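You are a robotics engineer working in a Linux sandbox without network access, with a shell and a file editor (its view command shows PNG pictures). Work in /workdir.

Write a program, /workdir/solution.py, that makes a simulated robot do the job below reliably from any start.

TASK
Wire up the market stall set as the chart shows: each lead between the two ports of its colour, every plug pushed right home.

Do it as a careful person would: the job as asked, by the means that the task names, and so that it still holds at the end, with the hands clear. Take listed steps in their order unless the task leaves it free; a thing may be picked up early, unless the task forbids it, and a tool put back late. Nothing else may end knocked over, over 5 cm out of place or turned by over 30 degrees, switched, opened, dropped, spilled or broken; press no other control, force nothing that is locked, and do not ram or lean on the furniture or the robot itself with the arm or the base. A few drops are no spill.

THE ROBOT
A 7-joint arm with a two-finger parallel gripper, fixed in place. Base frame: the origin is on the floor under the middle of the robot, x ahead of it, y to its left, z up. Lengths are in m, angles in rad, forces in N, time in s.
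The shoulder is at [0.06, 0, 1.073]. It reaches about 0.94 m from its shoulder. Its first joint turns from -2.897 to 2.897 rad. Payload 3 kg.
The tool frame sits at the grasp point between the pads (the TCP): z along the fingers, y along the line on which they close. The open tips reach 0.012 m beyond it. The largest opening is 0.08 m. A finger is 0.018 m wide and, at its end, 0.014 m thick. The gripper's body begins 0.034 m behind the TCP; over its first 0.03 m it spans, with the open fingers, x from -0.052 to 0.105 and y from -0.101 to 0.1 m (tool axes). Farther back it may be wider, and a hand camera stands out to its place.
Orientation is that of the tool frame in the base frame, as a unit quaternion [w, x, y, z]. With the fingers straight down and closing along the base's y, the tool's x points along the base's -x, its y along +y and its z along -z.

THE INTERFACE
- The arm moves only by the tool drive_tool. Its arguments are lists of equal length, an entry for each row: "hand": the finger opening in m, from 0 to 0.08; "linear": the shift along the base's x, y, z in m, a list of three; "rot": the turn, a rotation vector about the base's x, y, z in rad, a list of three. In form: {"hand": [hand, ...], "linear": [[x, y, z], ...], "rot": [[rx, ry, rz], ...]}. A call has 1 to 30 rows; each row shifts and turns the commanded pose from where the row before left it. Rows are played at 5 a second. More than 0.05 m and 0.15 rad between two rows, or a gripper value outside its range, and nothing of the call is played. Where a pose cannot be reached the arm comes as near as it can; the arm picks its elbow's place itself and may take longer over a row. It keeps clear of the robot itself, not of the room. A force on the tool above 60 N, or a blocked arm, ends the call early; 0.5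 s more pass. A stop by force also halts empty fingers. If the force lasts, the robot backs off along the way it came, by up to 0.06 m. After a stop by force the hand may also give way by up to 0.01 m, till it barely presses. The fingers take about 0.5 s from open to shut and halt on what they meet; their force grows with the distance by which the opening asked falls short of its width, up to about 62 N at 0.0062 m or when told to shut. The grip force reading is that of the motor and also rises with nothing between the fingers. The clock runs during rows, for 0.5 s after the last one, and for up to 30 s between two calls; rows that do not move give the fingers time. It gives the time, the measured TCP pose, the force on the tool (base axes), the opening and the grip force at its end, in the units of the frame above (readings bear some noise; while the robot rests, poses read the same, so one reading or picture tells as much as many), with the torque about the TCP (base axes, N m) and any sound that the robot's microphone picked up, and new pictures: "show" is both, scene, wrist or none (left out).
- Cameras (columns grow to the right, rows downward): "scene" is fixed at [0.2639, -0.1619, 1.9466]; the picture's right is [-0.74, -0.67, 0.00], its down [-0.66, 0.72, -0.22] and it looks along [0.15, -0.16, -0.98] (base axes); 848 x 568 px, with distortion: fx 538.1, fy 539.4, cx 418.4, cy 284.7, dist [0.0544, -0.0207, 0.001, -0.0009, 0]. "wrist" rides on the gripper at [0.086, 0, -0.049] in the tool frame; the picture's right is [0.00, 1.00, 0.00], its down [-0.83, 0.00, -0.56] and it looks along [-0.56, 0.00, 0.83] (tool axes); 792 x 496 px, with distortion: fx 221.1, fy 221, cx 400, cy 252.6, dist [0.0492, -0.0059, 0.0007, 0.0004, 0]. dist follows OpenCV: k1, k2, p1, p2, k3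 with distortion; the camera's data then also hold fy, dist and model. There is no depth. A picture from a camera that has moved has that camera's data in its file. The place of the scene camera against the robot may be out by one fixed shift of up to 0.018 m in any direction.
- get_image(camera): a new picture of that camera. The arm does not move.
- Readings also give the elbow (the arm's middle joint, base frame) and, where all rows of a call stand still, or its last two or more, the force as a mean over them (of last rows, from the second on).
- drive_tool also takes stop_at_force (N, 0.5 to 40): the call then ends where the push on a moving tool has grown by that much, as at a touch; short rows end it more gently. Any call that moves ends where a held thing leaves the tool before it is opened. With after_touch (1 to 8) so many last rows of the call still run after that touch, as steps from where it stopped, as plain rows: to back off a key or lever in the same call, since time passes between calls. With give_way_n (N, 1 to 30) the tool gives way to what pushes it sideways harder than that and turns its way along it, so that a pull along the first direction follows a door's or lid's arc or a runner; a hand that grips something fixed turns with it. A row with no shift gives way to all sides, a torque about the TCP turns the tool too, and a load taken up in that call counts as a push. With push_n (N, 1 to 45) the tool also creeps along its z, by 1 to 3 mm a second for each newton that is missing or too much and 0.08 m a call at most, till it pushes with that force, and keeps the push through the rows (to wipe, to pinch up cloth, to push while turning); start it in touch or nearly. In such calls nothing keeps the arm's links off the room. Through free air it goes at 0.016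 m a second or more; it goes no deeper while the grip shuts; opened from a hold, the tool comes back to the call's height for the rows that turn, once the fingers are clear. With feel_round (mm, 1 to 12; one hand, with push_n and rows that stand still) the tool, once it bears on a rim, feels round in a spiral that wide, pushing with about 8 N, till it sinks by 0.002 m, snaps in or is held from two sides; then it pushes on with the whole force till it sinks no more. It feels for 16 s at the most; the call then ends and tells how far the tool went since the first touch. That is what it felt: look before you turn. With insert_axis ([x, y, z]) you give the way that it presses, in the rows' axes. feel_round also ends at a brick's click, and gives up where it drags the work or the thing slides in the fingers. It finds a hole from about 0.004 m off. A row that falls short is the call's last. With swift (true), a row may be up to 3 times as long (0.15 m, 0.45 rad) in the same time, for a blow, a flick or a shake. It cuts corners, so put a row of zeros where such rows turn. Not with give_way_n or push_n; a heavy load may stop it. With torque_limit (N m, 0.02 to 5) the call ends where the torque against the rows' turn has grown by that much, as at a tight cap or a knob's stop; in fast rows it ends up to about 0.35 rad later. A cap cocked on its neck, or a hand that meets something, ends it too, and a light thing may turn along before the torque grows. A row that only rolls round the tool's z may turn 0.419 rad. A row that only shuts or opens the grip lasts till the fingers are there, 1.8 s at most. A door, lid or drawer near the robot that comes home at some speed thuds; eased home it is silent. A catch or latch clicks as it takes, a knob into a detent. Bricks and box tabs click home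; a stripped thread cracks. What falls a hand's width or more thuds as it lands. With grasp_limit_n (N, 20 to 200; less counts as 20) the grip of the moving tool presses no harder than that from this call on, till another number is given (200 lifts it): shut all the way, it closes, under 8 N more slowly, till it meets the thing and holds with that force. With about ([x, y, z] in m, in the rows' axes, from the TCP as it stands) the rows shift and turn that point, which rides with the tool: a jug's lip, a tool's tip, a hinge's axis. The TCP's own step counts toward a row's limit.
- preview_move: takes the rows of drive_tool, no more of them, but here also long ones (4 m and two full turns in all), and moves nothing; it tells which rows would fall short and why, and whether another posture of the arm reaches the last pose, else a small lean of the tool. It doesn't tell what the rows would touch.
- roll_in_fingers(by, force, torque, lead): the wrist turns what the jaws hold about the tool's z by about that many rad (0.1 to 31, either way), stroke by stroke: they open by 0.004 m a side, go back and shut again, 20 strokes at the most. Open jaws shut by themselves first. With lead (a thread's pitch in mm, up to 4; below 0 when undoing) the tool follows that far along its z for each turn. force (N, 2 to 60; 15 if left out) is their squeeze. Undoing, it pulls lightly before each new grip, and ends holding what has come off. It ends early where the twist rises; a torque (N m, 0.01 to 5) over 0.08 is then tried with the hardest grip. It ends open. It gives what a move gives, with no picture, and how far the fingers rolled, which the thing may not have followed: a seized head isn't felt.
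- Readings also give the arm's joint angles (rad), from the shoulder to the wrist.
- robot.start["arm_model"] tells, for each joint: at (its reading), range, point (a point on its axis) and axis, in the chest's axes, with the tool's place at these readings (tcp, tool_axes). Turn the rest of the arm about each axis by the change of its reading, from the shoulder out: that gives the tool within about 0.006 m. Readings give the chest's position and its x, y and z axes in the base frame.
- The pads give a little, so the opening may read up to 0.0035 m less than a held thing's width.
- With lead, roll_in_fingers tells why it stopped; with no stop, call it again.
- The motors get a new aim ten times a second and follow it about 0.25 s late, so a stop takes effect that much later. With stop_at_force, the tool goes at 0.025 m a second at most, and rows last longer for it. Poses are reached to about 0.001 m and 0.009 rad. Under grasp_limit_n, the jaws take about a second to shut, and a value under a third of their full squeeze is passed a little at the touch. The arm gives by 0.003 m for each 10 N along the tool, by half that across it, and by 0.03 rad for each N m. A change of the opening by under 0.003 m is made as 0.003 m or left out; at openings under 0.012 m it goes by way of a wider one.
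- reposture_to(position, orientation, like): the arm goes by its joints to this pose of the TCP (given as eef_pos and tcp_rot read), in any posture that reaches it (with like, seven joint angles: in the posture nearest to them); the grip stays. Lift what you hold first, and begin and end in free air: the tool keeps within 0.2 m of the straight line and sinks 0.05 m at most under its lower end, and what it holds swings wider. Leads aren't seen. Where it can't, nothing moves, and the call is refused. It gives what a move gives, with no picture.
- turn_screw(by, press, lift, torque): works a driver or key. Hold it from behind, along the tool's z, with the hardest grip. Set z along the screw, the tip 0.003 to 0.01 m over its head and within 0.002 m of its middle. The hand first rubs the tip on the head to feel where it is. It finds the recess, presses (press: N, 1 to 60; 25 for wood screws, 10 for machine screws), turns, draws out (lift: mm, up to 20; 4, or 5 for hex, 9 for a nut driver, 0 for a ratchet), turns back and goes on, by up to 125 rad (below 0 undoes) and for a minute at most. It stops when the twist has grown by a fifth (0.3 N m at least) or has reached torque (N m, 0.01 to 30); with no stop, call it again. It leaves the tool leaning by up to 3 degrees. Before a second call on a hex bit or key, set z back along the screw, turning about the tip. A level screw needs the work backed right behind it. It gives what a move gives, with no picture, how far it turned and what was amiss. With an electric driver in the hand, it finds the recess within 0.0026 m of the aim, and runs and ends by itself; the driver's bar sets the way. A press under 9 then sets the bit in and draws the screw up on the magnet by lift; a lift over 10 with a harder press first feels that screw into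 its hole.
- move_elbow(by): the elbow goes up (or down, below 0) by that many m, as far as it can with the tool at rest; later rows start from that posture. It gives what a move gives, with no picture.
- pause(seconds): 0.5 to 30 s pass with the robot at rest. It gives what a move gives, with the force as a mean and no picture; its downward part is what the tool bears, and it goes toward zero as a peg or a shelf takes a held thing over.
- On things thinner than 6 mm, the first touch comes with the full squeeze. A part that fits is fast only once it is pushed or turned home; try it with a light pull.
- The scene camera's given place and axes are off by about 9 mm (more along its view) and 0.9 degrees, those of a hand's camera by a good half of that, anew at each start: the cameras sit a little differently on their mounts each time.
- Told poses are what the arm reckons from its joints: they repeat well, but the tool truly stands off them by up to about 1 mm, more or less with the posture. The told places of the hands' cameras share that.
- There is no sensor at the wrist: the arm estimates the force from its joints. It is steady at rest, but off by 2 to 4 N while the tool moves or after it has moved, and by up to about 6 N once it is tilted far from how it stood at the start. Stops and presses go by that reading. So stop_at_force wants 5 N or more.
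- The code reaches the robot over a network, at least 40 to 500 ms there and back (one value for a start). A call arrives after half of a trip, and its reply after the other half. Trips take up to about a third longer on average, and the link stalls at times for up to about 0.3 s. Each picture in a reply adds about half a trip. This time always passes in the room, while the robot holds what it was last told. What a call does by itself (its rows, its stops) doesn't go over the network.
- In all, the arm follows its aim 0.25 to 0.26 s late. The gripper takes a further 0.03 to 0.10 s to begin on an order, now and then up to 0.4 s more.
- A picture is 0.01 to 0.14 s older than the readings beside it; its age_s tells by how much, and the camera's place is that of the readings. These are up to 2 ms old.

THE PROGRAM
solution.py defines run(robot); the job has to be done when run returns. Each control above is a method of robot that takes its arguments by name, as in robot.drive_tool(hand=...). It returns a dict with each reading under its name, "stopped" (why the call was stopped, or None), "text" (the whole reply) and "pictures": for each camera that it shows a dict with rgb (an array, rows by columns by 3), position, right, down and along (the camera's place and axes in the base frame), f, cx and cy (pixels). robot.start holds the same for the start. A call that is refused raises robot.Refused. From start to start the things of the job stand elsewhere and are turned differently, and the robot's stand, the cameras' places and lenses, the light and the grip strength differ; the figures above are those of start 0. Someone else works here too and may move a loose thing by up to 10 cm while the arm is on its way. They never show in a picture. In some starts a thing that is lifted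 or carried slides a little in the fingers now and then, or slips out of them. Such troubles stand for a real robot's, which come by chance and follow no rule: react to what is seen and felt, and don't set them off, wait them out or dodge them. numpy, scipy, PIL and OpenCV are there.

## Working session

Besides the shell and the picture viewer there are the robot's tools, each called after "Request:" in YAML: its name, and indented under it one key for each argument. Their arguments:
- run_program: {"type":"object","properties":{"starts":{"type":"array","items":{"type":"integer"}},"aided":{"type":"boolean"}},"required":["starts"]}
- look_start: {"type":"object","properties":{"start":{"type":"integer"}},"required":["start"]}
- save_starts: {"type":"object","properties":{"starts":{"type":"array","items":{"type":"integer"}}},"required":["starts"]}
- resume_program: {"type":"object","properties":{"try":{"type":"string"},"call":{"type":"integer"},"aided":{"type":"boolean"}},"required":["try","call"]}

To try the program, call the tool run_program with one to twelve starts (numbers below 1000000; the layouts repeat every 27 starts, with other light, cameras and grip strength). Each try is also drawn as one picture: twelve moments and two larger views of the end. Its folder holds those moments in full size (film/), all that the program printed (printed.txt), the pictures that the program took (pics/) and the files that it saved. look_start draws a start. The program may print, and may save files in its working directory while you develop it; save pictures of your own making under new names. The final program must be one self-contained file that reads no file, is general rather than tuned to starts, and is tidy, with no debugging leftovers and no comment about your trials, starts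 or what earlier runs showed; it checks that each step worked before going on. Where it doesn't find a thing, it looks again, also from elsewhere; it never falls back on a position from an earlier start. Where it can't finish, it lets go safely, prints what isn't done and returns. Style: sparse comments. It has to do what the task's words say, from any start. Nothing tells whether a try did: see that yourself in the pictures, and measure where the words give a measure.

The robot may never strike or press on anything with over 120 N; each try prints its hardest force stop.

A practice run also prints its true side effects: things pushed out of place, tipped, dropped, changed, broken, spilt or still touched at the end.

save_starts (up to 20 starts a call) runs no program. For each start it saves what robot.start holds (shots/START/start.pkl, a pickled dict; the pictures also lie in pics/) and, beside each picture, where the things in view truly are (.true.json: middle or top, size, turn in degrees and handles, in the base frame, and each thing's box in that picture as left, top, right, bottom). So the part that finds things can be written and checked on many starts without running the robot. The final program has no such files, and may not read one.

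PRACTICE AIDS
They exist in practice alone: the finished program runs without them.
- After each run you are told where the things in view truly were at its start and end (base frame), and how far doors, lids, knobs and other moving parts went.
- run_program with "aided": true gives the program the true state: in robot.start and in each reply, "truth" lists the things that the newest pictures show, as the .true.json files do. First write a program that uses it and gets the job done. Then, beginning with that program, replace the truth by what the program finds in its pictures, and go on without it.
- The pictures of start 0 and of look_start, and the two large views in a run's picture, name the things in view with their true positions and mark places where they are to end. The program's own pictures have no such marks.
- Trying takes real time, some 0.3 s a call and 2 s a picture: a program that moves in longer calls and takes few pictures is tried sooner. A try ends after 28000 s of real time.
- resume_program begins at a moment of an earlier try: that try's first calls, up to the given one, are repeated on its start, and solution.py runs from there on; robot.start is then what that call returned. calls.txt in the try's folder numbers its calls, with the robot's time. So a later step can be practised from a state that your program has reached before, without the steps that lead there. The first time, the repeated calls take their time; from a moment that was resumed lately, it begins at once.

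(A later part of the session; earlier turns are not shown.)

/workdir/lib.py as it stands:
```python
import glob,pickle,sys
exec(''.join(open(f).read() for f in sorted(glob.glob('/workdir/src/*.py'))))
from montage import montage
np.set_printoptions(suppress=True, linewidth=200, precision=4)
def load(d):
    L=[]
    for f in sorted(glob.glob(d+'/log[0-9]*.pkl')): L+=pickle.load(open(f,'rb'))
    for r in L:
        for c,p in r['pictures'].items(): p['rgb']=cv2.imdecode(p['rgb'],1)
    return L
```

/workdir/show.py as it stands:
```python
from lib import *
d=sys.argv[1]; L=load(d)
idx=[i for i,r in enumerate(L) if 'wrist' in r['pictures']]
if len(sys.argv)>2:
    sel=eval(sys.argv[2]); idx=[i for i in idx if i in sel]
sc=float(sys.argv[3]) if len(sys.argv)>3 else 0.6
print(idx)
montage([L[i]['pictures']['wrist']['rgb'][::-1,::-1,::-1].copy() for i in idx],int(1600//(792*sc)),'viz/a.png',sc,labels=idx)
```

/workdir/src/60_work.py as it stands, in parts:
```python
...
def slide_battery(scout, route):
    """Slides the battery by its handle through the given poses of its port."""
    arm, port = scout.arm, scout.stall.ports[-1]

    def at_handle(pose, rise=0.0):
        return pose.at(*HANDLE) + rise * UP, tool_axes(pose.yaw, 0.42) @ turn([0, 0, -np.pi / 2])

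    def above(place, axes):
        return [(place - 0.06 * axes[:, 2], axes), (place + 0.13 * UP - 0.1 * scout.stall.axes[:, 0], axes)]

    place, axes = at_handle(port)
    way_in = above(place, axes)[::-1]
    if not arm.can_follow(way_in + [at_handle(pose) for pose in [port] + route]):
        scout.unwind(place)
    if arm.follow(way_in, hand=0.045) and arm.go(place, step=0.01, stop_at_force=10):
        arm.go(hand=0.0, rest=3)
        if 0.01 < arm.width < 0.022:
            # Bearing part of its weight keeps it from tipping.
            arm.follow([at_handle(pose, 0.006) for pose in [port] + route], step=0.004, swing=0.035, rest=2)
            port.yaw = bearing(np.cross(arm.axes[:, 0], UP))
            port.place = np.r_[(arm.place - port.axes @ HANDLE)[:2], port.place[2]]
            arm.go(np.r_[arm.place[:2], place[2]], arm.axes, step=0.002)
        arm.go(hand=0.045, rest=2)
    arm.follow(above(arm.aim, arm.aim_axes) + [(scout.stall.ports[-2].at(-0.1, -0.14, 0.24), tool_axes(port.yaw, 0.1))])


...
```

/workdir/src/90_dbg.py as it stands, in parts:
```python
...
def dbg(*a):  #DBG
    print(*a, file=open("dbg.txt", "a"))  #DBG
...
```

```bash
cd /workdir; cat > v.sh <<'E'
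#!/bin/sh
# v.sh RUN FROM TO : condensed log
grep -v '^   #' runs/$1/dbg.txt | grep -v 'every row is in reach' | grep -v '^  plugs' | grep -v 'd=-16.0\|d=-8.0' | cut -c1-${4:-150} | sed -n "$2,$3p"
E
chmod +x v.sh; for s in 2 7 10 17; do echo == $s; grep -n -i 'force\|stopped\|blocked' runs/019_start$s/dbg.txt | cut -c1-230 | head -8; done; head -12 runs/019_start2/calls.txt | cut -c1-200
```

```text
== 2
281:   #159 t=307.6 [ 0.7105 -0.3138  0.8167] err [-13.2 -15.   20.7] F [-1.5 -3.4  0.7] w 0.011 32.9  stopped in row 5: the force on the tool passed its limit at 141 N (the readings are from after the stop); the commanded pose is
307:   #173 t=336.3 [ 0.7028 -0.3064  0.8122] err [-21.   -7.8  17. ] F [ 0.3 -0.4 -0.1] w 0.011 32.6  stopped in row 4: the force on the tool passed its limit at 60 N (the readings are from after the stop); the commanded pose is 
333:   #187 t=364.6 [ 0.7049 -0.3076  0.8148] err [-17.1  -8.9  16.5] F [ 0.5 -0.7 -0.5] w 0.0106 32.5  stopped in row 5: the force on the tool passed its limit at 60 N (the readings are from after the stop); the commanded pose is
450:   #250 t=486.8 [ 0.6945 -0.2673  0.8234] err [-28.6  31.4  26.6] F [ 0.  -1.1  0.4] w 0.011 32.9  stopped in row 4: the force on the tool passed its limit at 60 N (the readings are from after the stop); the commanded pose is 
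476:   #264 t=517.4 [ 0.7072 -0.2795  0.8157] err [-15.8  19.4  18. ] F [-4.8 -0.4  0.9] w 0.011 33.5  stopped in row 6: the force on the tool passed its limit at 76 N (the readings are from after the stop); the commanded pose is 
502:   #278 t=547.7 [ 0.7066 -0.2757  0.8148] err [-17.4  22.7  18.3] F [-1.2  0.8  1.2] w 0.011 33.2  stopped in row 5: the force on the tool passed its limit at 123 N (the readings are from after the stop); the commanded pose is
526:   #291 t=574.0 [ 0.7065 -0.2757  0.8172] err [-17.   24.1  19.1] F [1.  0.8 0.1] w 0.011 32.9  stopped in row 5: the force on the tool passed its limit at 67 N (the readings are from after the stop); the commanded pose is now
550:   #304 t=601.8 [ 0.7069 -0.2762  0.8202] err [-16.6  23.4  22.8] F [-1.5  0.2  1.8] w 0.011 32.8  stopped in row 5: the force on the tool passed its limit at 78 N (the readings are from after the stop); the commanded pose is 
== 7
246:   #144 t=340.4 [0.8242 0.0231 0.7848] err [ 3.6 -4.   2.9] F [-8.9   6.49  0.13] w 0.0159 57.9  stopped in row 4: it sank and bears again, or is held from two sides; the commanded pose is now the measured one {'the tool went 
281:   #163 t=384.4 [0.8256 0.0224 0.7851] err [ 5.1 -1.9  2.6] F [-9.23  6.01  0.31] w 0.0159 58.0  stopped in row 4: it sank and bears again, or is held from two sides; the commanded pose is now the measured one {'the tool went 
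393:   #223 t=512.7 [ 0.62   -0.2681  0.7809] err [ 3.2 -2.3  0. ] F [-9.76  6.73  2.33] w 0.0159 57.9  stopped in row 4: it sank and bears again, or is held from two sides; the commanded pose is now the measured one {'the tool we
428:   #242 t=549.8 [ 0.6201 -0.2684  0.7818] err [ 3.3 -2.2 -0. ] F [-8.56  5.15  2.06] w 0.0159 58.1  stopped in row 4: it sank and bears again, or is held from two sides; the commanded pose is now the measured one {'the tool we
640:   #358 t=760.3 [ 0.4939 -0.3296  0.7588] err [ -1.  -10.7  11.1] F [-3.3 -0.1  0.9] w 0.0218 0.1  stopped in row 5: the force on the tool changed by as much as was asked; the commanded pose now lies on the row's line, as far 
975:   #542 t=1090.0 [0.7906 0.0853 0.7465] err [ 0.9 -0.4  3.4] F [-3.4  0.   2.6] w 0.013 0.1  stopped in row 4: the force on the tool changed by as much as was asked; the commanded pose now lies on the row's line, as far along 
999:   #556 t=1122.3 [0.7898 0.0893 0.7464] err [0.5 0.3 3.3] F [-2.4  0.6  3.6] w 0.013 0.1  stopped in row 4: the force on the tool changed by as much as was asked; the commanded pose now lies on the row's line, as far along as 
1101:   #612 t=1247.4 [0.5779 0.1473 0.7458] err [-0.9  0.1  2.4] F [-4.   1.   2.4] w 0.013 0.0  stopped in row 4: the force on the tool changed by as much as was asked; the commanded pose now lies on the row's line, as far along
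== 10
35:   #26 t=73.5 [ 0.4821 -0.3547  0.8552] err [10.6 16.6 13.2] F [-6.6  0.3  4.3] w 0.0795 0.1 P stopped in row 5: the force on the tool passed its limit at 60 N (the readings are from after the stop); the commanded pose is now t
47:   #38 t=106.5 [ 0.4796 -0.3855  0.8513] err [-1.4  0.3  9.3] F [-4.4  0.8  0.6] w 0.0795 0.0 P stopped in row 25: the force on the tool passed its limit at 91 N (the readings are from after the stop); the commanded pose is now
281:   #167 t=338.6 [0.4878 0.0772 0.7569] err [-0.4 -0.2 -0.4] F [-0.2 -1.1  2.1] w 0.0157 49.8  stopped in row 6: the force on the tool changed by as much as was asked; the commanded pose now lies on the row's line, as far along
744:   #413 t=897.7 [ 0.485  -0.4777  0.7586] err [0.1 0.2 1.3] F [-2.5  2.1  2.6] w 0.0107 50.3  stopped in row 6: the force on the tool changed by as much as was asked; the commanded pose now lies on the row's line, as far along
1856:   #960 t=2387.5 [ 0.4836 -0.4944  0.8168] err [-0.2  0.3 40. ] F [-2.3  4.   2.2] w 0.0186 0.1  stopped in row 6: the force on the tool passed its limit at 60 N (the readings are from after the stop); the commanded pose is n
1867:   #966 t=2400.2 [ 0.4874 -0.5037  0.7753] err [-3.6 -1.3 19. ] F [-4.5  1.7  2.7] w 0.0186 0.3  stopped in row 3: the force on the tool changed by as much as was asked; the commanded pose now lies on the row's line, as far a
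1904:   #986 t=2445.1 [ 0.484  -0.5157  0.7684] err [-0.1 -0.9 11.5] F [-3.3  1.6  1.5] w 0.0186 0.0  stopped in row 3: the force on the tool changed by as much as was asked; the commanded pose now lies on the row's line, as far a
1915:   #992 t=2458.0 [ 0.4878 -0.5254  0.7724] err [-1.9 -1.  15.6] F [-4.5  2.5  2. ] w 0.0186 0.1  stopped in row 3: the force on the tool changed by as much as was asked; the commanded pose now lies on the row's line, as far a
== 17
31:   #24 t=67.0 [ 0.5852 -0.213   0.8461] err [-9.3  3.7 -0.5] F [ 0.6 -0.4 -0.4] w 0.08 0.1 P stopped in row 8: the force on the tool passed its limit at 60 N (the readings are from after the stop); the commanded pose is now the
1 1.8 s drive_tool
2 5.3 s drive_tool
3 8.1 s drive_tool
4 12.0 s drive_tool
5 14.2 s drive_tool
6 16.1 s drive_tool
7 18.6 s drive_tool
8 21.2 s drive_tool
9 23.8 s drive_tool
10 26.3 s drive_tool
11 28.8 s drive_tool
12 31.4 s drive_tool
```

```bash
cd /workdir && for s in 0 2 4 7 10 17; do echo == $s; grep 'loose\|handle\|battery\|^cal\|^chart' runs/019_start$s/dbg.txt | cut -c1-130 | head -12; done; sed -n 14,50p runs/019_start10/dbg.txt | cut -c1-170
```

```text
== 0
chart 6.762027 10 10
cal [ 0.00122465 -0.00316287  0.01108917  0.00031802  0.00579201  0.00268628] [5, 9, 10, 7, 8, 5, 8, 6, 6, 4] [(17, 137), (119, 10
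loose orange 5 [-20.  131.1   0. ] 12.630581739546733
loose red 4 [ 60.8 -87.1   0.3] -11.338575191303777
handle 0.6908475160598755 -14.0 [ 0.18208484 -0.44781993  0.158     ]
battery (array([ 66., -80.,   0.]), -14) (array([  51., -106.,    0.]), 2) (array([  21., -106.,    0.]), 2)
loose orange 1 [-23.  129.3   1.3] 12.444952895756812
loose orange 2 [-20.4 131.1   0.2] 12.386030759288833
loose orange 1 [-21.6 130.3   0.8] 12.693544786316695
loose orange 2 [-19.7 131.6  -0.1] 12.632459264578136
loose orange 1 [-22.4 129.7   1. ] 12.67123789386335
loose orange 2 [-19.8 131.5  -0.1] 12.31330996140131
== 2
chart 2.3774025 10 10
cal [-0.00014162 -0.00151575  0.00064567  0.00011246 -0.00262419 -0.00081437] [8, 9, 6, 11, 6, 6, 9, 8, 3, 3] [(43, 141), (218, 10
loose orange 3 [-40.8 138.2  -0. ] 4.8979151418987605
loose red 3 [ 56.2 -67.9   0.1] -14.537585211289041
loose orange 1 [-39.4 130.9   2.6] 10.223204648525344
loose orange 1 [-39.4 130.9   2.6] 10.223204648525344
loose orange 1 [-39.4 130.9   2.6] 10.223204648525344
loose orange 2 [-28.9 131.7   0.3] 7.351399336058065
handle 0.7244403958320618 -16.0 [ 0.17110573 -0.43717057  0.158     ]
battery (array([ 58., -65.,  -0.]), -16) (array([  39., -108.,   -0.]), 4) (array([  19., -108.,   -0.]), 4)
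loose red 1 [ 54.2 -68.1   0.6] -15.564320779214851
loose red 2 [ 56.1 -67.9  -0. ] -15.748049741018194
== 4
chart 2.9533076 10 10
cal [ 0.00241952  0.00046005 -0.00095516  0.00339166  0.00532058  0.0029428 ] [9, 8, 7, 3, 7, 4, 8, 8, 8, 3] [(219, 97), (119, 101
loose orange 3 [ 28.1 139.3   0.3] 8.876411943227945
handle 0.6959823966026306 10.0 [ 0.13579779 -0.39595846  0.158     ]
== 7
chart 3.1065896 9 9
cal [-0.0019962   0.00209807 -0.00402127  0.00061279 -0.00725441 -0.00575121] [8, 11, 6, 6, 5, 7, 9, 9, 7] [(124, 97), (218, 96), 
loose orange 5 [-45.4 122.1  -0.1] 4.353109019880642
handle 0.7099918723106384 -34.00000000000001 [ 0.19001441 -0.4189965   0.158     ]
loose orange 1 [-27.9 115.3   1.6] 7.093839529076897
loose orange 2 [-24.8 116.9   0.1] 6.871998261967717
handle 0.7082271575927734 -34.00000000000001 [ 0.19001441 -0.4189965   0.158     ]
battery (array([106., -16.,  -0.]), -34) (array([  67., -101.,   -0.]), -2) (array([  17., -101.,   -0.]), -2)
handle 0.735786497592926 2.0000000000000027 [ 0.17001441 -0.4439965   0.158     ]
handle 0.6794859766960144 -14.0 [ 0.18401441 -0.4399965   0.158     ]
== 10
chart 2.8288012 10 10
cal [ 0.00107909 -0.00083609  0.00887765 -0.00438507  0.00629737 -0.00114947] [4, 5, 10, 10, 5, 7, 9, 7, 6, 2] [(0, 46), (26, 146)
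loose orange 2 [ 21.  130.    0.1] 10.160421712173072
loose orange 1 [ 18.6 128.8   1. ] 10.006060399459313
loose orange 2 [ 22.5 130.8  -0.2] 9.434914036438034
loose red 4 [-58.3 -89.    0.1] -0.1064152918129756
handle 0.8308427333831787 0.0 [ 0.0731182  -0.42371991  0.158     ]
battery (array([-57., -86.,   0.]), 0) (array([ -50., -102.,    0.]), -8) (array([ -20., -102.,    0.]), -8)
handle 0.7641401886940002 0.0 [ 0.1321182  -0.47271991  0.158     ]
handle 0.8083838224411011 0.0 [ 0.1021182  -0.44771991  0.158     ]
== 17
chart 2.427374 10 10
cal [ 0.002113    0.00002498  0.00405692 -0.00588273  0.00096387 -0.00672631] [8, 7, 5, 8, 6, 7, 8, 9, 4, 5] [(117, 100), (220, 10
loose orange 5 [  0.4 144.    0. ] 1.9949954186102072
loose red 4 [  28.4 -109.     0.2] -10.58011535950688
handle 0.7572689652442932 -10.0 [ 0.15001215 -0.46703266  0.158     ]
battery (array([  29., -107.,   -0.]), -10) (array([  22., -120.,   -0.]), -2) (array([  12., -120.,   -0.]), -2)
handle 0.7190260887145996 -2.0 [ 0.17501215 -0.46403266  0.158     ]
handle 0.7206965088844299 -2.0 [ 0.17501215 -0.46303266  0.158     ]
   #14 t=36.3 [0.6008 0.3038 0.8435] err [-0.5 -0.   0.3] F [-1.56  0.49 -0.28] w 0.08 0.0 P  
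chart 2.8288012 10 10
cal [ 0.00107909 -0.00083609  0.00887765 -0.00438507  0.00629737 -0.00114947] [4, 5, 10, 10, 5, 7, 9, 7, 6, 2] [(0, 46), (26, 146), (44, 134), (114, 98), (224, 109), (217
loose orange 2 [ 21.  130.    0.1] 10.160421712173072
   #15 t=39.2 [0.6321 0.4152 0.8422] err [ 0.1 -0.2  0.4] F [-1.83  1.23  0.77] w 0.08 0.0 P  
loose orange 1 [ 18.6 128.8   1. ] 10.006060399459313
   #16 t=42.0 [0.6645 0.4572 0.8425] err [-0.5  0.2 -0.2] F [0.23 0.81 0.95] w 0.08 0.0 P  
loose orange 2 [ 22.5 130.8  -0.2] 9.434914036438034
loose red 4 [-58.3 -89.    0.1] -0.1064152918129756
   #17 t=48.6 [ 0.5444 -0.3922  1.082 ] err [-0.4 -0.5  0.2] F [-1.2   1.18  1.68] w 0.08 0.0 P  
handle 0.8308427333831787 0.0 [ 0.0731182  -0.42371991  0.158     ]
battery (array([-57., -86.,   0.]), 0) (array([ -50., -102.,    0.]), -8) (array([ -20., -102.,    0.]), -8)
   preview every row is in reach
   #18 t=52.7 [ 0.6439 -0.3951  0.9541] err [ 0.  -0.4 -0.6] F [-1.9  1.5 -0.5] w 0.0449 0.0   
   #19 t=55.8 [ 0.6686 -0.3984  0.9001] err [ 0.5 -0.2  0.1] F [0.6 1.4 1.5] w 0.0449 0.0   
   #20 t=57.4 [ 0.6657 -0.3984  0.8982] err [-2.4 -0.2 -1.8] F [-6.47  2.42  0.28] w 0.0136 49.8   
   #21 t=62.2 [ 0.6889 -0.437   0.8971] err [-3.8 -0.8 -8.9] F [ -9.76   1.02 -10.19] w 0.0136 49.4   
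   #22 t=63.7 [ 0.6889 -0.4369  0.8972] err [ 0.   0.1 -2.8] F [-3.9  1.8 -0.6] w 0.0136 50.2   
   #23 t=65.1 [ 0.689  -0.4368  0.9   ] err [ 0.1  0.2 -0. ] F [-1.57  1.12 -0.66] w 0.0447 0.1   
   #24 t=69.1 [ 0.4948 -0.3853  1.0213] err [-0.5 -0.6 -0.5] F [-4.  -0.2  1.3] w 0.0447 0.0   
   #25 t=71.8 [ 0.4838 -0.3532  0.8523] err [ 2.8 -4.6 10.3] F [-10.53  -6.98  32.29] w 0.0795 0.1 P  
   #26 t=73.5 [ 0.4821 -0.3547  0.8552] err [10.6 16.6 13.2] F [-6.6  0.3  4.3] w 0.0795 0.1 P stopped in row 5: the force on the tool passed its limit at 60 N (the readi
   #27 t=75.1 [ 0.4823 -0.3554  0.8912] err [ 0.2 -0.7 -4. ] F [-3.1 -0.6  0.7] w 0.0795 0.0   {'stops so far': '1, the hardest at 60 N'}
   #28 t=76.7 [ 0.4495 -0.3513  1.0571] err [-0.1 -1.2 -4.9] F [-3.7  1.   1.2] w 0.0795 0.1   {'stops so far': '1, the hardest at 60 N'}
   #29 unwound [-0.522, -0.031, -0.236, 2.129, -0.01, 1.042, 0.009]
   #30 t=87.2 [ 0.473  -0.3695  0.8599] err [ 1.5  1.8 17.9] F [-4.2  1.7  8.2] w 0.0795 0.1 P  {'out of reach, approached as far as the arm can': 'row 22 (row 22: joint 
   #31 P image
   #32 t=89.1 [ 0.4786 -0.3523  0.8531] err [-3.2 -7.8 11.1] F [-12.36 -13.31  31.33] w 0.0795 0.1 P  {'stops so far': '1, the hardest at 60 N'}
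   #33 t=91.4 [ 0.4537 -0.3213  0.8385] err [-4.1 -2.1 -3.5] F [-2.13  0.85  2.05] w 0.0795 0.1 P  {'stops so far': '1, the hardest at 60 N'}
   #34 t=93.4 [ 0.4616 -0.3571  0.8404] err [-19.4  28.7  -1.6] F [-18.2  10.3   8.3] w 0.0795 0.0 P  {'out of reach, approached as far as the arm can': 'row 6 (row 6: jo
   #35 t=94.5 [ 0.4658 -0.3592  0.8789] err [ 4.2 -2.1 -1.5] F [-4.6  1.1  2.2] w 0.0795 0.0   {'stops so far': '1, the hardest at 60 N'}
   #36 t=96.3 [ 0.4521 -0.3568  1.0611] err [ 3.3 -1.5 -0.9] F [-2.8  0.4  2.8] w 0.0795 0.1   {'stops so far': '1, the hardest at 60 N'}
   #37 unwound [-0.522, -0.01, -0.257, 2.107, -0.003, 1.045, -0.002]
   #38 t=106.5 [ 0.4796 -0.3855  0.8513] err [-1.4  0.3  9.3] F [-4.4  0.8  0.6] w 0.0795 0.0 P stopped in row 25: the force on the tool passed its limit at 91 N (the rea
   #39 P image
   #40 t=109.4 [ 0.4753 -0.3552  0.8488] err [-1.6 -4.9  6.8] F [-14.27  -4.    16.23] w 0.0795 0.0 P  {'stops so far': '2, the hardest at 91 N'}
   #41 t=112.5 [ 0.4628 -0.3288  0.8588] err [ 37.  -59.8 -43.2] F [-2.5  0.3 -0.1] w 0.0296 0.2 P  {'out of reach, approached as far as the arm can': 'row 8 (row 8: join
```

```bash
cd /workdir && python show.py runs/019_start10 "[17,25,26,33,38,41]" 0.66
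```

```text
[17, 25, 26, 33, 38, 41]
```

View /workdir/viz/a.png

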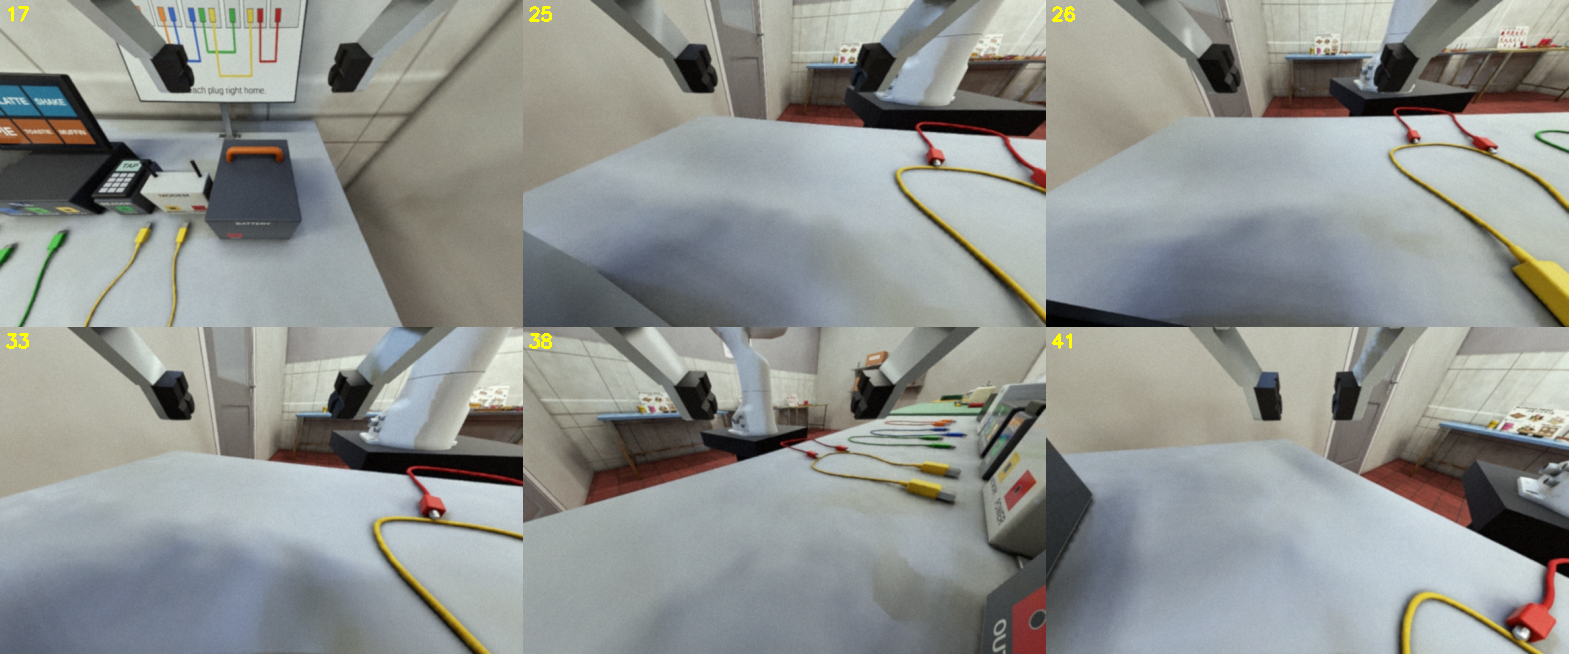

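```bash
cd /workdir && sed -i 's/bearing(np.cross(arm.axes\[:, 0\], UP))/bearing(np.cross(UP, arm.axes[:, 0]))/' src/60_work.py; sed -n 18,48p runs/019_start2/dbg.txt | cut -c1-200
```

```text
loose red 3 [ 56.2 -67.9   0.1] -14.537585211289041
   #15 t=38.5 [0.7297 0.4381 0.8111] err [ 0.2 -0.1 -0.2] F [-0.2  0.4  1. ] w 0.0 24.7   
   #16 t=43.1 [0.7619 0.4395 0.8103] err [-5.6  2.1 -1. ] F [-14.3  -0.2   1. ] w 0.0 24.7   
   #17 t=44.5 [0.7278 0.4382 0.812 ] err [ 0.3 -0.1  0.7] F [1.6 0.8 0.8] w 0.0 24.8   
   #18 t=46.7 [0.7124 0.4463 0.8465] err [ 0.2 -0.   0.2] F [ 0.25 -0.17  0.97] w 0.0802 0.1 P  
   #19 t=49.4 [0.7112 0.4944 0.8463] err [ 0.4  0.1 -0. ] F [ 0.72 -0.1  -0.42] w 0.0802 0.0 P  
   #20 t=51.5 [0.6172 0.4752 0.8464] err [-0.1 -0.5  0.1] F [ 0.46 -0.93  0.42] w 0.0802 0.1 P  
loose orange 1 [-39.4 130.9   2.6] 10.223204648525344
   #21 t=54.0 [0.6648 0.4003 0.8488] err [-0.1  0.1 -0.1] F [-0.07  0.17  0.52] w 0.0802 0.0 P  
loose orange 1 [-39.4 130.9   2.6] 10.223204648525344
   #22 t=57.1 [0.6564 0.5154 0.8493] err [-0.4  0.4  0.4] F [0.39 0.45 0.34] w 0.0802 0.1 P  
loose orange 1 [-39.4 130.9   2.6] 10.223204648525344
   #23 t=59.7 [0.6877 0.4477 0.8487] err [-0.1  0.2 -0.2] F [0.22 0.1  0.01] w 0.0802 0.0 P  
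loose orange 2 [-28.9 131.7   0.3] 7.351399336058065
   #24 t=65.6 [ 0.6643 -0.3804  1.0867] err [ 0.1 -0.   0.2] F [ 0.51 -0.39  0.09] w 0.0802 0.1 P  
handle 0.7244403958320618 -16.0 [ 0.17110573 -0.43717057  0.158     ]
battery (array([ 58., -65.,  -0.]), -16) (array([  39., -108.,   -0.]), 4) (array([  19., -108.,   -0.]), 4)
   preview would fall short: row 2, 3, 4, 5 (row 2: the arm is stretched; short by 0.018 m and 0.0 rad; no clear posture reaches the last pose from here)
   #25 t=67.1 [ 0.6638 -0.3803  1.1261] err [-0.4  0.1 -0.4] F [0.3 0.1 0.6] w 0.0802 0.0   
   #26 t=68.3 [ 0.5644 -0.3693  1.067 ] err [-0.2  0.4  0.5] F [-0.3  0.7  0.1] w 0.0802 0.1   
   #27 unwound [-0.6, 0.241, -0.038, 1.763, 0.009, 1.138, -0.007]
   #28 t=74.2 [ 0.8479 -0.3951  0.9708] err [-13.1   1.7  11.5] F [ 1.5 -1.4  0.3] w 0.0448 0.1   {'out of reach, approached as far as the arm can': 'row 17 (row 17: the arm is stretched; short by 0.0
   #29 t=78.4 [ 0.6141 -0.3753  1.0271] err [-0.4 -0.3  0.6] F [ 1.2  0.9 -0.2] w 0.0448 0.0   
   #30 t=81.2 [ 0.6897 -0.3163  0.8475] err [ 0.1 -0.3  1. ] F [ 0.56  0.09 -0.51] w 0.0802 0.1 P  
loose red 1 [ 54.2 -68.1   0.6] -15.564320779214851
   #31 t=83.8 [ 0.6516 -0.2691  0.8477] err [ 0.2 -0.6  0.5] F [ 0.84 -0.15 -0.27] w 0.0802 0.1 P  
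loose red 2 [ 56.1 -67.9  -0. ] -15.748049741018194
   #32 t=86.7 [ 0.6637 -0.3806  1.0876] err [-0.5 -0.2  1.1] F [ 1.08 -1.02 -0.19] w 0.0802 0.0 P  
handle 0.7172518372535706 -16.0 [ 0.17110573 -0.43717057  0.158     ]
battery (array([ 58., -65.,  -0.]), -16) (array([  39., -108.,   -0.]), 4) (array([  19., -108.,   -0.]), 4)
   preview would fall short: row 2, 3, 4, 5 (row 2: the arm is stretched; short by 0.018 m and 0.0 rad; no clear posture reaches the last pose from here)
```

```bash
cd /workdir && ./v.sh 019_start4 5 110 130
```

```text
== blue 0 t=69
  plug [-52.3 263.6   0.9] [ 8.9  2.5 -0.8] 0.98 port 3
  grips D3 trace 19
  sight [[0.3, -0.02], [-0.22, -0.13], [-0.12, -0.01], [0.16, -0.03], [0.02, -0.0]] [0.01 0.01 0.06 0.08 0.84]
  held [ 0.02  0.54 -0.23] [-1.3  1.3] 0.91
      d=-3.0 [-3.  -0.1  0.3] 2.3 
      d=2.0 [1.2 0.2 0.1] 1.8 
      d=3.8 [1.7 0.2 0. ] 6.6 
      d=5.6 [2.6 0.  0.2] 7.6 
      d=-20.0 [-20.    0.1  -0.6] -2.6 
  SETDOWN
== blue 1 t=98
  plug [-93.4 183.8   0.4] [-1.   1.4  0.2] 0.98 port 3
  grips D3 trace 17
  sight [[0.09, 0.08], [0.01, 0.01], [0.03, 0.17], [0.05, 0.15], [0.08, 0.19]] [0.01 0.01 0.06 0.08 0.84]
  held [-0.    0.84  0.29] [-1.2  1.2] 0.92
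      d=-3.0 [-3.4 -0.4  0. ] 1.9 
      d=2.0 [ 1.4  0.1 -0.3] 3.5 
      d=3.8 [2.  0.2 0.1] 4.9 
      d=5.6 [ 2.8 -0.2 -0.1] 7.1 
      d=-20.0 [-19.7  -0.1  -0.5] -2.3 
  SETDOWN
== blue 2 t=127
  plug [-68.3  83.6   0.3] [-24.4   0.9  -0. ] 0.99 port 3
  grips D3 trace 20
  sight [[0.39, 0.15], [0.14, 0.01], [0.17, 0.19], [0.3, 0.24], [0.26, 0.31]] [0.01 0.01 0.06 0.08 0.84]
  held [0.04 0.94 0.17] [-1.3  1.9] 0.9
      d=-3.0 [-3.4  0.2 -0.2] 1.8 
      d=2.0 [1.1 0.2 0.4] 3.7 
      d=3.8 [2.2 0.6 0.5] 6.1 
      d=5.6 [3.1 0.4 0.5] 8.5 
      d=7.5 [4.5 0.4 0.4] 12.2 
      d=10.0 [6.2 0.4 0.4] 13.0 
      d=12.5 [8.2 0.4 0.3] 14.9 snap
== blue 0 t=153
  plug [-64.5 346.2   1.1] [44.1  0.9  0.9] 1.0 port 2
  grips D3 trace 20
  sight [[0.05, -0.26], [0.06, -0.06], [0.1, -0.02]] [0.   0.01 0.99]
  held [-0.02  0.79 -0.26] [-0.5  0.3] 0.79
      d=-3.0 [-3.2  0.  -0.4] 2.5 
      d=2.0 [ 0.9 -0.1  0.3] 0.8 
      d=3.8 [1.9 0.2 0.4] 4.3 
      d=5.6 [2.8 0.1 0.2] 6.9 
      d=7.4 [3.1 0.2 0.2] 10.2 
      d=7.5 [3.2 0.2 0.2] 10.1 
      d=10.0 [4.9 0.3 0.2] 13.0 
      d=12.5 [7.4 0.4 0.2] 11.0 snap
== yellow 0 t=181
  plug [-85.1 -60.7   0.3] [4.1 2.3 0.9] 0.99 port 5
  grips D3 trace 18
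  sight [[-0.01, 0.29], [0.12, 0.35], [-0.04, 0.2], [0.02, 0.55]] [0.   0.89 0.05 0.06]
  held [ 0.01  0.96 -0.25] [ 0.  -1.1] 0.58
      d=-3.0 [-3.6 -0.1 -0.1] 3.4 
      d=2.0 [ 2.3  0.1 -0.2] 1.4 
      d=3.8 [ 3.1  0.3 -0.1] 3.3 
      d=5.6 [ 4.2  0.2 -0.2] 5.1 
      d=11.5 [ 8.2  0.2 -0.2] 10.9 
      d=14.0 [11.6  0.3 -0.3] 8.8 snap
      d=16.5 [12.8  0.2 -0.2] 12.3 
== yellow 0 t=208
  plug [ -76.7 -145.5   -0.2] [-19.8   0.4  -0.1] 0.98 port 7
  grips D3 trace 20
  sight [[-0.45, 0.41], [0.21, 0.21], [-0.46, 0.18]] [0.87 0.   0.12]
  held [0.01 1.   0.3 ] [ 0.  -0.7] 0.61
      d=-3.0 [-2.9 -0.3  0.3] 2.8 
      d=2.0 [ 1.8  0.3 -0.1] -1.0 
      d=3.8 [ 2.6  0.1 -0.1] 2.7 
      d=5.6 [4.6 0.4 0.1] 3.5 
      d=11.5 [7.5 0.2 0.1] 9.9 
      d=14.0 [ 8.4  0.2 -0. ] 14.3 
      d=16.5 [11.6  0.1 -0.2] 12.9 snap
== orange 0 t=234
  plug [-90.1 420.    0.8] [-39.2   1.7  -0.4] 1.0 port 0
  grips D3 trace 20
  sight [] []
  sight [[-0.07, -0.54]] [1.]
  held [-0.07  0.51 -0.11] [ 0.  -1.7] 0.55
      d=-3.0 [-3.4  1.   0.3] 3.6 
      d=2.0 [ 1.7 -0.4 -0.6] -0.2 
      d=3.8 [ 3.6  0.1 -0.6] 1.9 
      d=5.6 [ 5.  -0.1 -0.6] 1.3 
      d=10.5 [ 7.4 -0.1 -0.6] 7.4 
      d=6.4 [ 7.4  0.  -0.6] -3.2 
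      d=6.4 [ 6.9 -0.3 -0.6] -5.4 
      d=6.4 [ 7.  -0.3 -0.4] -2.2 
  seat orange [-6. -0.  0.] 0.49
      d=11.5 [7.9 0.2 0.1] 13.3 
      d=14.0 [9.1 0.3 0. ] 17.2 
      d=16.5 [12.2  0.   0. ] 14.3 snap
  seat orange [-2.2  0.8  0.1] 0.43
      d=13.3 [10.7 -0.  -0.1] 10.0 
      d=15.8 [11.  -0.1 -0.1] 16.6 
      d=18.3 [11.8  0.2  0.3] 23.1 
      d=20.8 [14.2  1.1  0.5] 22.9 
      d=23.3 [16.2  1.9  0.9] 23.5 
      d=24.5 [22.7  1.6  0.9] 7.2 
== orange 0 t=298
  plug [-141.9  349.     0.6] [-46.1   1.4   0.3] 1.0 port 1
  grips D3 trace 20
  sight [[0.1, -0.21]] [1.]
  held [-0.03  0.75 -0.29] [0.  0.1] 0.72
      d=-3.0 [-2.9  0.1  0.1] 2.5 
      d=2.0 [ 1.4 -0.2 -0.1] 1.8 
      d=3.8 [ 2.7 -0.  -0.2] 4.3 
      d=5.6 [ 3.3  0.  -0.3] 5.7 
      d=7.4 [ 5.9  0.3 -0.2] 4.1 
```

```bash
cd /workdir && cat > sum.py <<'E'
import sys,re
def summarize(d,lo=0,hi=10**9):
    cur=None;out=[]
    for l in open('runs/%s/dbg.txt'%d):
        l=l.rstrip()
        m=re.match(r'   #(\d+) ',l)
        if m:
            n=int(m.group(1))
            if cur is not None:
                if 'passed its limit' in l: cur+=' !STOP%s@%d'%(re.search(r'limit at (\d+)',l).group(1),n)
                elif 'out of reach' in l: cur+=' !REACH@%d'%n
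                elif 'unwound' in l: cur+=' UNW'
                elif 'sank' in l or 'felt' in l: cur+=' FEEL'
                elif 'changed by as much' in l: cur+=' touch'
                elif 'stopped' in l: cur+=' !'+l[l.index('stopped'):][16:50]
            continue
        if l.startswith('=='):
            if cur: out.append((n0,cur))
            n0=n+1
            p=l.split(); cur='#%d %s%s'%(n0,p[1][0],p[2])
        elif cur is None: continue
        elif l.startswith('  plug '):
            v=[float(x) for x in re.findall(r'-?\d+\.?\d*',l)]
            cur+=' (%.0f,%.0f,%.0f|%.0f,%.0f,%.0f m%.1f)>%d'%tuple(v[:8])
        elif l.startswith('  grips'): cur+=' '+'/'.join(l.split()[1:3] if l.split()[1]!='D3' else [])
        elif l.startswith('  held'):
            v=[float(x) for x in re.findall(r'-?\d+\.?\d*',l)]
            cur+=' h(%.1f,%.1f|%.0f,%.0f m%.1f)'%tuple(v[1:6])
        elif l.startswith('      d='):
            v=[float(x) for x in re.findall(r'-?\d+\.?\d*',l)]
            if v[0]>0: cur+=' %.1f:%.0f'%(v[1],v[4])+('*' if 'snap' in l else '')+('POP' if 'pop' in l else '')
        elif l.startswith('  seat'):
            v=[float(x) for x in re.findall(r'-?\d+\.?\d*',l)]
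            cur+=' S%s(%.1f m%.2f)'%(l.split()[1][0],v[0],v[3])
        elif l.startswith('   preview'):
            if 'short' in l: cur+=' noprev'
        elif l.startswith('  plugs'): cur+='.'
        elif l.startswith('  sight'):
            if '[] []' in l: cur+=' nosight'
        elif l.startswith('loose'): cur+=' L'
        else: cur+=' '+l.strip()[:40]
    out.append((n0,cur))
    for n0,c in out:
        if lo<=n0<=hi: print(c[:420])
if __name__=='__main__':
    summarize(sys.argv[1],*[int(a) for a in sys.argv[2:]])
E
python sum.py 019_start4 130 620
```

```text
#132 o0. (-90,420,1|-39,2,-0 m1.0)>0  nosight h(0.5,-0.1|0,-2 m0.6) 1.7:-0 3.6:2 5.0:1 7.4:7 7.4:-3 6.9:-5 7.0:-2 So(-6.0 m0.49) 7.9:13 9.1:17 12.2:14* So(-2.2 m0.43) 10.7:10 11.0:17 11.8:23 14.2:23 16.2:24 22.7:7
#175 o0. (-142,349,1|-46,1,0 m1.0)>1  h(0.8,-0.3|0,0 m0.7) 1.4:2 2.7:4 3.3:6 5.9:4 7.5:12 8.5:14 8.6:19 11.9:17*
#195 g0........ (-150,47,0|-16,2,0 m1.0)>6  h(0.7,0.2|-1,0 m1.0) 1.0:4 1.5:7 SETDOWN
#218 g1.... (-70,-73,1|0,2,1 m1.0)>6  h(1.0,-0.2|-1,0 m1.0) 1.1:4 2.0:8 SETDOWN
#237 g2. (-93,-112,1|-3,3,1 m1.0)>6  h(0.9,-0.1|0,-1 m0.9) 0.8:2 1.6:4 2.7:7 5.0:11 6.7:14 9.6:14*
#257 g0. (-118,122,1|53,2,-0 m0.9)>4 D32/D70 touch SHIFT
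#266 g1. (-95,52,1|31,2,-1 m1.0)>4  h(0.5,-0.4|-1,-0 m1.0) 1.6:4 2.1:8 SETDOWN
#282 g2. (-94,76,1|38,3,-0 m1.0)>4  h(0.9,-0.5|-1,-0 m1.0) 1.5:2 1.7:5 2.5:7 5.8:11 6.2:17 7.3:21 8.2:25 9.5:18*
#304 r0. (-226,-271,1|-38,1,1 m1.0)>9  nosight nosight SETDOWN
#321 r1. (-92,-375,-0|1,1,1 m1.0)>9  nosight nosight SETDOWN
#338 r2. (-66,-378,-1|3,0,-0 m1.0)>9  nosight nosight SETDOWN
#355 r3. (-92,-343,-0|8,1,-1 m1.0)>9  nosight nosight SETDOWN
#372 r4. (-92,-387,-0|0,2,-0 m1.0)>9  nosight nosight SETDOWN
#389 r5. (-91,-350,-0|7,1,-1 m1.0)>9  nosight nosight SETDOWN
#406 r6. (-93,-394,0|-0,1,-0 m1.0)>9  nosight nosight SETDOWN touch Sr(-0.0 m0.00) Sr(-0.0 m0.00) Sr(0.0 m0.00) Sr(0.0 m0.00) Sy(-0.4 m0.50) Sg(-1.7 m0.54) Sy(-1.1 m0.44) Sg(-3.0 m0.46) Sg(-3.0 m0.43) 5.9:11 6.1:20 6.3:27 6.5:24 6.8:24 7.0:25 7.3:24 7.5:23 Sg(-1.0 m0.39) Sb(-1.9 m0.54) Sb(-2.1 m0.41) 6.9:11 7.1:19 8.1:23 9.9:24 10.7:26 10.8:22 11.0:21 11.5:19 11.7:20 Sb(-7.2 m0.30) Sb(-1.3 m0.57) So(-2.1 m0.62) So(-1
#480 r0. (-92,-358,0|5,1,-1 m1.0)>9  nosight nosight SETDOWN
#497 r1. (-95,-397,0|0,1,-0 m1.0)>9  nosight nosight SETDOWN
#514 r2. (-94,-356,1|5,2,-1 m1.0)>9  nosight nosight SETDOWN
#531 r3. (-94,-395,0|0,1,1 m1.0)>9  nosight nosight SETDOWN
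#548 r4. (-94,-354,-0|6,1,-1 m1.0)>9  nosight nosight SETDOWN
#565 r5. (-93,-393,-0|0,1,0 m1.0)>9  nosight nosight SETDOWN
#582 r6. (-95,-352,-0|7,1,0 m1.0)>9  nosight nosight SETDOWN
#599 o0..........
#609 o1..........
#619 o2..........
```

```bash
cd /workdir && python sum.py 019_start0 0 470; echo; python sum.py 019_start17 0 330
```

```text
#40 g0. (-60,10,0|33,1,-0 m1.0)>6  h(0.6,-0.2|0,-2 m0.7) 1.6:3 2.6:5 3.8:7 4.8:10 4.8:10 7.3:10* 8.8:12
#59 g0. (-105,81,0|42,3,-2 m1.0)>4  h(0.7,0.1|0,1 m0.8) 1.6:1 2.5:3 3.9:6 4.4:7 4.4:7 6.8:9 8.8:8* 8.8:16
#79 b0. (-64,242,0|-30,1,-1 m1.0)>2  h(0.6,-0.0|0,1 m0.7) 1.0:4 1.9:7 3.2:9 4.2:11 6.3:11 8.3:14*
#97 b0. (-107,165,0|-13,2,0 m1.0)>3  h(0.4,-0.1|0,0 m0.6) 1.1:2 2.1:6 3.4:10 4.2:10 6.5:10 8.1:15*
#115 o0. (-83,304,0|16,2,-1 m1.0)>1  nosight h(0.6,0.2|0,-0 m0.6) 1.9:-1 3.0:2 4.9:4 7.9:12 9.1:13 12.0:15*
#134 o0. (-109,379,1|14,2,0 m1.0)>0  nosight nosight SETDOWN L L
#147 o1. (-116,424,0|34,3,0 m1.0)>0  nosight nosight SETDOWN L L
#160 o2. (-91,427,0|28,3,0 m1.0)>0  nosight nosight SETDOWN L L
#173 o3. (-118,452,1|40,2,-0 m1.0)>0  nosight nosight SETDOWN L L
#186 o4. (-91,414,1|22,3,0 m1.0)>0  nosight nosight SETDOWN L L
#199 o5. (-117,439,1|37,3,-0 m1.0)>0  nosight nosight SETDOWN L L
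#212 o6. (-91,422,0|24,3,0 m1.0)>0  nosight nosight SETDOWN L L
#225 y0. (-51,-203,-0|35,-1,2 m1.0)>7  h(0.6,0.7|-0,-1 m0.8) 1.4:0 3.3:2 4.7:2 10.1:7 12.6:6* 13.6:12
#243 y0. (-101,-133,1|34,4,1 m1.0)>5 D16/D39 SHIFT
#252 y1. (-82,9,1|36,4,-0 m1.0)>5  SHIFT
#262 y2. (-88,30,0|38,4,-0 m1.0)>5  h(0.8,0.2|0,0 m0.8) 1.9:1 3.6:-0 5.4:0 10.4:4 12.5:5* 13.1:11
#280 r0. (-162,-107,0|41,1,-1 m0.9)>9 D81/b76 SHIFT
#289 r1. (-195,-223,-0|3,4,-1 m1.0)>9  noprev !REACH@292 UNW noprev
#294 r2. (-196,-223,0|4,2,-1 m1.0)>9  SHIFT
#303 r3.. (-95,-341,-1|-4,2,1 m1.0)>9  noprev UNW noprev
#309 r4.. (-96,-341,0|-4,2,1 m1.0)>9  SHIFT
#319 r5.. (-95,-460,-0|-23,-0,1 m1.0)>9  noprev UNW noprev
#325 r6.. (-95,-460,-0|-23,0,1 m1.0)>9  SHIFT Sr(-0.0 m0.00) Sr(-0.0 m0.00) Sr(-7.1 m0.08) Sr(-11.0 m0.11) Sy(0.2 m0.52) Sg(-2.5 m0.55) Sg(-2.5 m0.45) 6.5:6 7.6:12 7.5:18 7.6:25 7.9:25 7.6:26 7.7:22 7.8:24 7.8:22 Sg(-0.3 m0.39) Sy(-0.1 m0.46) Sg(-3.1 m0.45) Sg(-0.0 m0.39) Sb(-0.6 m0.46) Sb(-0.1 m0.54) So(-0.7 m0.58) So(-12.9 m0.15) So(-11.8 m0.18)
#363 o0. (-118,446,0|38,2,0 m1.0)>0  nosight nosight SETDOWN L L
#376 o1. (-92,428,0|27,3,1 m1.0)>0  nosight nosight SETDOWN L L
#389 o2. (-117,454,0|40,2,-0 m1.0)>0  nosight nosight SETDOWN L L
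#402 o3. (-92,416,1|23,3,0 m1.0)>0  nosight nosight SETDOWN L L
#415 o4. (-116,442,0|37,2,-0 m1.0)>0  nosight nosight SETDOWN L L
#428 o5. (-92,404,1|19,3,-0 m1.0)>0  nosight nosight SETDOWN L L
#441 o6. (-117,429,0|35,2,0 m1.0)>0  nosight nosight SETDOWN L L
#454 r0.. (-93,-480,-0|-24,1,1 m1.0)>9  noprev UNW noprev
#460 r1.. (-94,-480,0|-24,2,2 m1.0)>9  SHIFT
#470 r2.. (-94,-500,-0|-23,-0,0 m1.0)>9  noprev UNW noprev

#50 y0. (-95,-250,0|-39,3,-0 m1.0)>7 D100/D100 SHIFT
#59 y1. (-65,-232,0|-19,4,0 m1.0)>7  h(0.2,0.4|0,-1 m0.7) 2.0:1 3.7:1 5.3:2 9.7:5 12.3:6* 12.5:12
#77 y0. (-41,-182,-0|-39,-0,-0 m1.0)>5 c3/trace SHIFT
#86 y1. (-57,-75,1|14,3,0 m1.0)>5  h(0.5,-1.3|0,-1 m0.8) 2.1:1 3.2:2 5.6:2 10.3:5* 11.7:9 11.7:15
#104 b0. (-95,213,1|-25,3,-0 m1.0)>3  h(0.4,-0.9|-1,-0 m1.0) 1.7:2 2.9:3 4.7:5 7.1:4* 7.9:9 8.0:14
#122 b0. (-55,287,0|21,3,-0 m1.0)>2  h(0.1,-0.2|-1,-0 m1.0) 2.3:2 3.4:3 4.6:4 6.8:3 8.2:4* 8.2:10
#140 o0. (-71,423,0|-35,-0,-1 m1.0)>0 trace/20
#142 o1. (-72,423,1|-35,-0,-1 m1.0)>0 trace/20
#144 o2. (-72,423,1|-35,-0,-1 m1.0)>0 trace/20
#146 o3. (-71,423,0|-35,-0,-1 m1.0)>0 trace/20
#148 o4. (-71,423,1|-35,-0,-1 m1.0)>0 trace/20
#150 o5. (-71,423,1|-35,-0,-2 m1.0)>0 trace/20
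#152 o6. (-71,423,0|-35,-0,-1 m1.0)>0 trace/20
#154 g0. (-133,55,0|20,3,-1 m1.0)>4  h(0.4,-0.0|-1,-0 m1.0) 1.8:2 3.1:3 4.4:3 6.2:4 8.6:4* 8.6:12
#172 g0. (-81,-40,0|-15,2,-0 m0.8)>6 D39/D53
#178 g1. (-76,-39,1|-17,1,-1 m0.9)>6 D43/D34 SHIFT
#187 g2. (-66,-139,0|-19,1,-1 m1.0)>6  h(0.4,-0.5|-1,-1 m1.0) 2.1:2 3.6:4 4.0:5 6.4:6 7.1:6 8.7:10*
#205 r0. (-231,-234,1|-28,4,-1 m1.0)>9  noprev UNW noprev
#210 r1. (-231,-233,1|-28,4,-0 m1.0)>9  SHIFT
#219 r2. (-99,-352,1|-27,3,-2 m1.0)>9  noprev UNW noprev
#224 r3. (-100,-351,2|-27,4,-2 m1.0)>9  SHIFT
#233 r4.. (-89,-471,-0|-40,-2,-0 m1.0)>9  noprev UNW noprev
#239 r5.. (-89,-471,0|-40,-1,-1 m1.0)>9  SHIFT
#249 r6.. (-92,-511,-0|-47,0,0 m1.0)>9  noprev UNW noprev Sr(0.0 m0.00) Sr(0.0 m0.00) Sr(-0.0 m0.00) Sr(-0.0 m0.00) Sy(-0.2 m0.53) Sg(-0.5 m0.52) Sy(-0.2 m0.45) Sg(-0.4 m0.47) Sb(-2.4 m0.53) Sb(0.2 m0.39) Sb(-0.5 m0.57) So(-11.1 m0.08) So(-0.0 m0.00) So(-11.2 m0.14) So(-0.0 m0.00)
#265 o0. (-71,423,0|-35,-0,-1 m1.0)>0 trace/20
#267 o1. (-71,423,0|-35,-0,-2 m1.0)>0 trace/20
#269 o2. (-71,423,0|-35,-0,-1 m1.0)>0 trace/20
#271 o3. (-71,423,0|-35,-0,-1 m1.0)>0 trace/20
#273 o4. (-71,423,0|-35,-0,-2 m1.0)>0 trace/20
#275 o5. (-71,423,0|-35,-1,-1 m1.0)>0 trace/20
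#277 o6. (-71,423,0|-35,-0,-1 m1.0)>0 trace/20
#279 r0.. (-92,-511,-0|-47,-1,0 m1.0)>9  noprev UNW noprev
#285 r1.. (-92,-511,-0|-47,0,0 m1.0)>9  SHIFT
#295 r2.. (-91,-526,-0|-51,0,0 m1.0)>9  noprev UNW noprev
#301 r3.. (-91,-526,-0|-51,-0,0 m1.0)>9  SHIFT
#311 r4..
#314 r5.. (-93,-541,-0|-50,-0,-0 m1.0)>9  noprev UNW noprev
#320 r6.. (-93,-541,-0|-50,1,1 m1.0)>9  SHIFT
#330 b0..........
```

```bash
cd /workdir && python show.py runs/019_start0 "[120,121,139,140,338,339]" 0.66; grep -n 'seat' -B1 runs/019_start0/dbg.txt | cut -c1-90 | sed -n 1,24p
```

```text
[120, 121, 139, 140, 339]
589-   #335 t=653.2 [ 0.256  -0.5621  0.8837] err [0.4 0.8 0. ] F [-2.24 -0.47  1.32] w 0.
590:  seat red [-0.  0.  0.] 0.0
--
592-   #337 t=661.0 [ 0.2201 -0.5504  0.8841] err [-0.1  0.5  0.4] F [-2.12  1.39  0.29] w
593:  seat red [-0.  0.  0.] 0.0
594:  seat red [-7.1 -0.2 -0.2] 0.08
--
596-   #339 t=668.8 [ 0.2996 -0.4758  0.8832] err [-0.5  0.5 -0.5] F [-1.11  0.62  2.18] w
597:  seat red [-11.  -0.  -0.] 0.11
598-   #340 t=671.0 [ 0.3851 -0.4018  0.884 ] err [0.3 0.6 0.3] F [-1.83  0.66  2.42] w 0.
599:  seat yellow [ 0.2  0.6 -0.1] 0.52
600:  seat green [-2.5 -0.2 -0. ] 0.55
601-   #341 t=673.1 [ 0.4241 -0.3673  0.8842] err [-0.2  0.6  0.5] F [-2.36 -0.4   0.35] w
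602:  seat green [-2.5  0.1  0.1] 0.45
--
627-   #357 t=694.7 [ 0.4245 -0.3674  0.8835] err [ 0.2  0.5 -0.2] F [-1.08  2.19  0.95] w
628:  seat green [-0.3  0.4  0.1] 0.39
629-   #358 t=697.1 [ 0.5372 -0.2687  0.8837] err [-0.   0.6 -0.1] F [-1.8   0.09  1.03] w
630:  seat yellow [-0.1 -0.5  0.2] 0.46
631:  seat green [-3.1  0.2  0.1] 0.45
632-   #359 t=699.0 [ 0.5602 -0.2487  0.8837] err [ 0.4  0.9 -0.1] F [-1.27 -0.37  0.45] w
633:  seat green [-0.   0.3  0.1] 0.39
634-   #360 t=701.2 [ 0.6485 -0.1718  0.8837] err [0.1 0.8 0. ] F [-1.32  0.77  1.98] w 0.
635:  seat blue [-0.6  1.8 -0.2] 0.46
```

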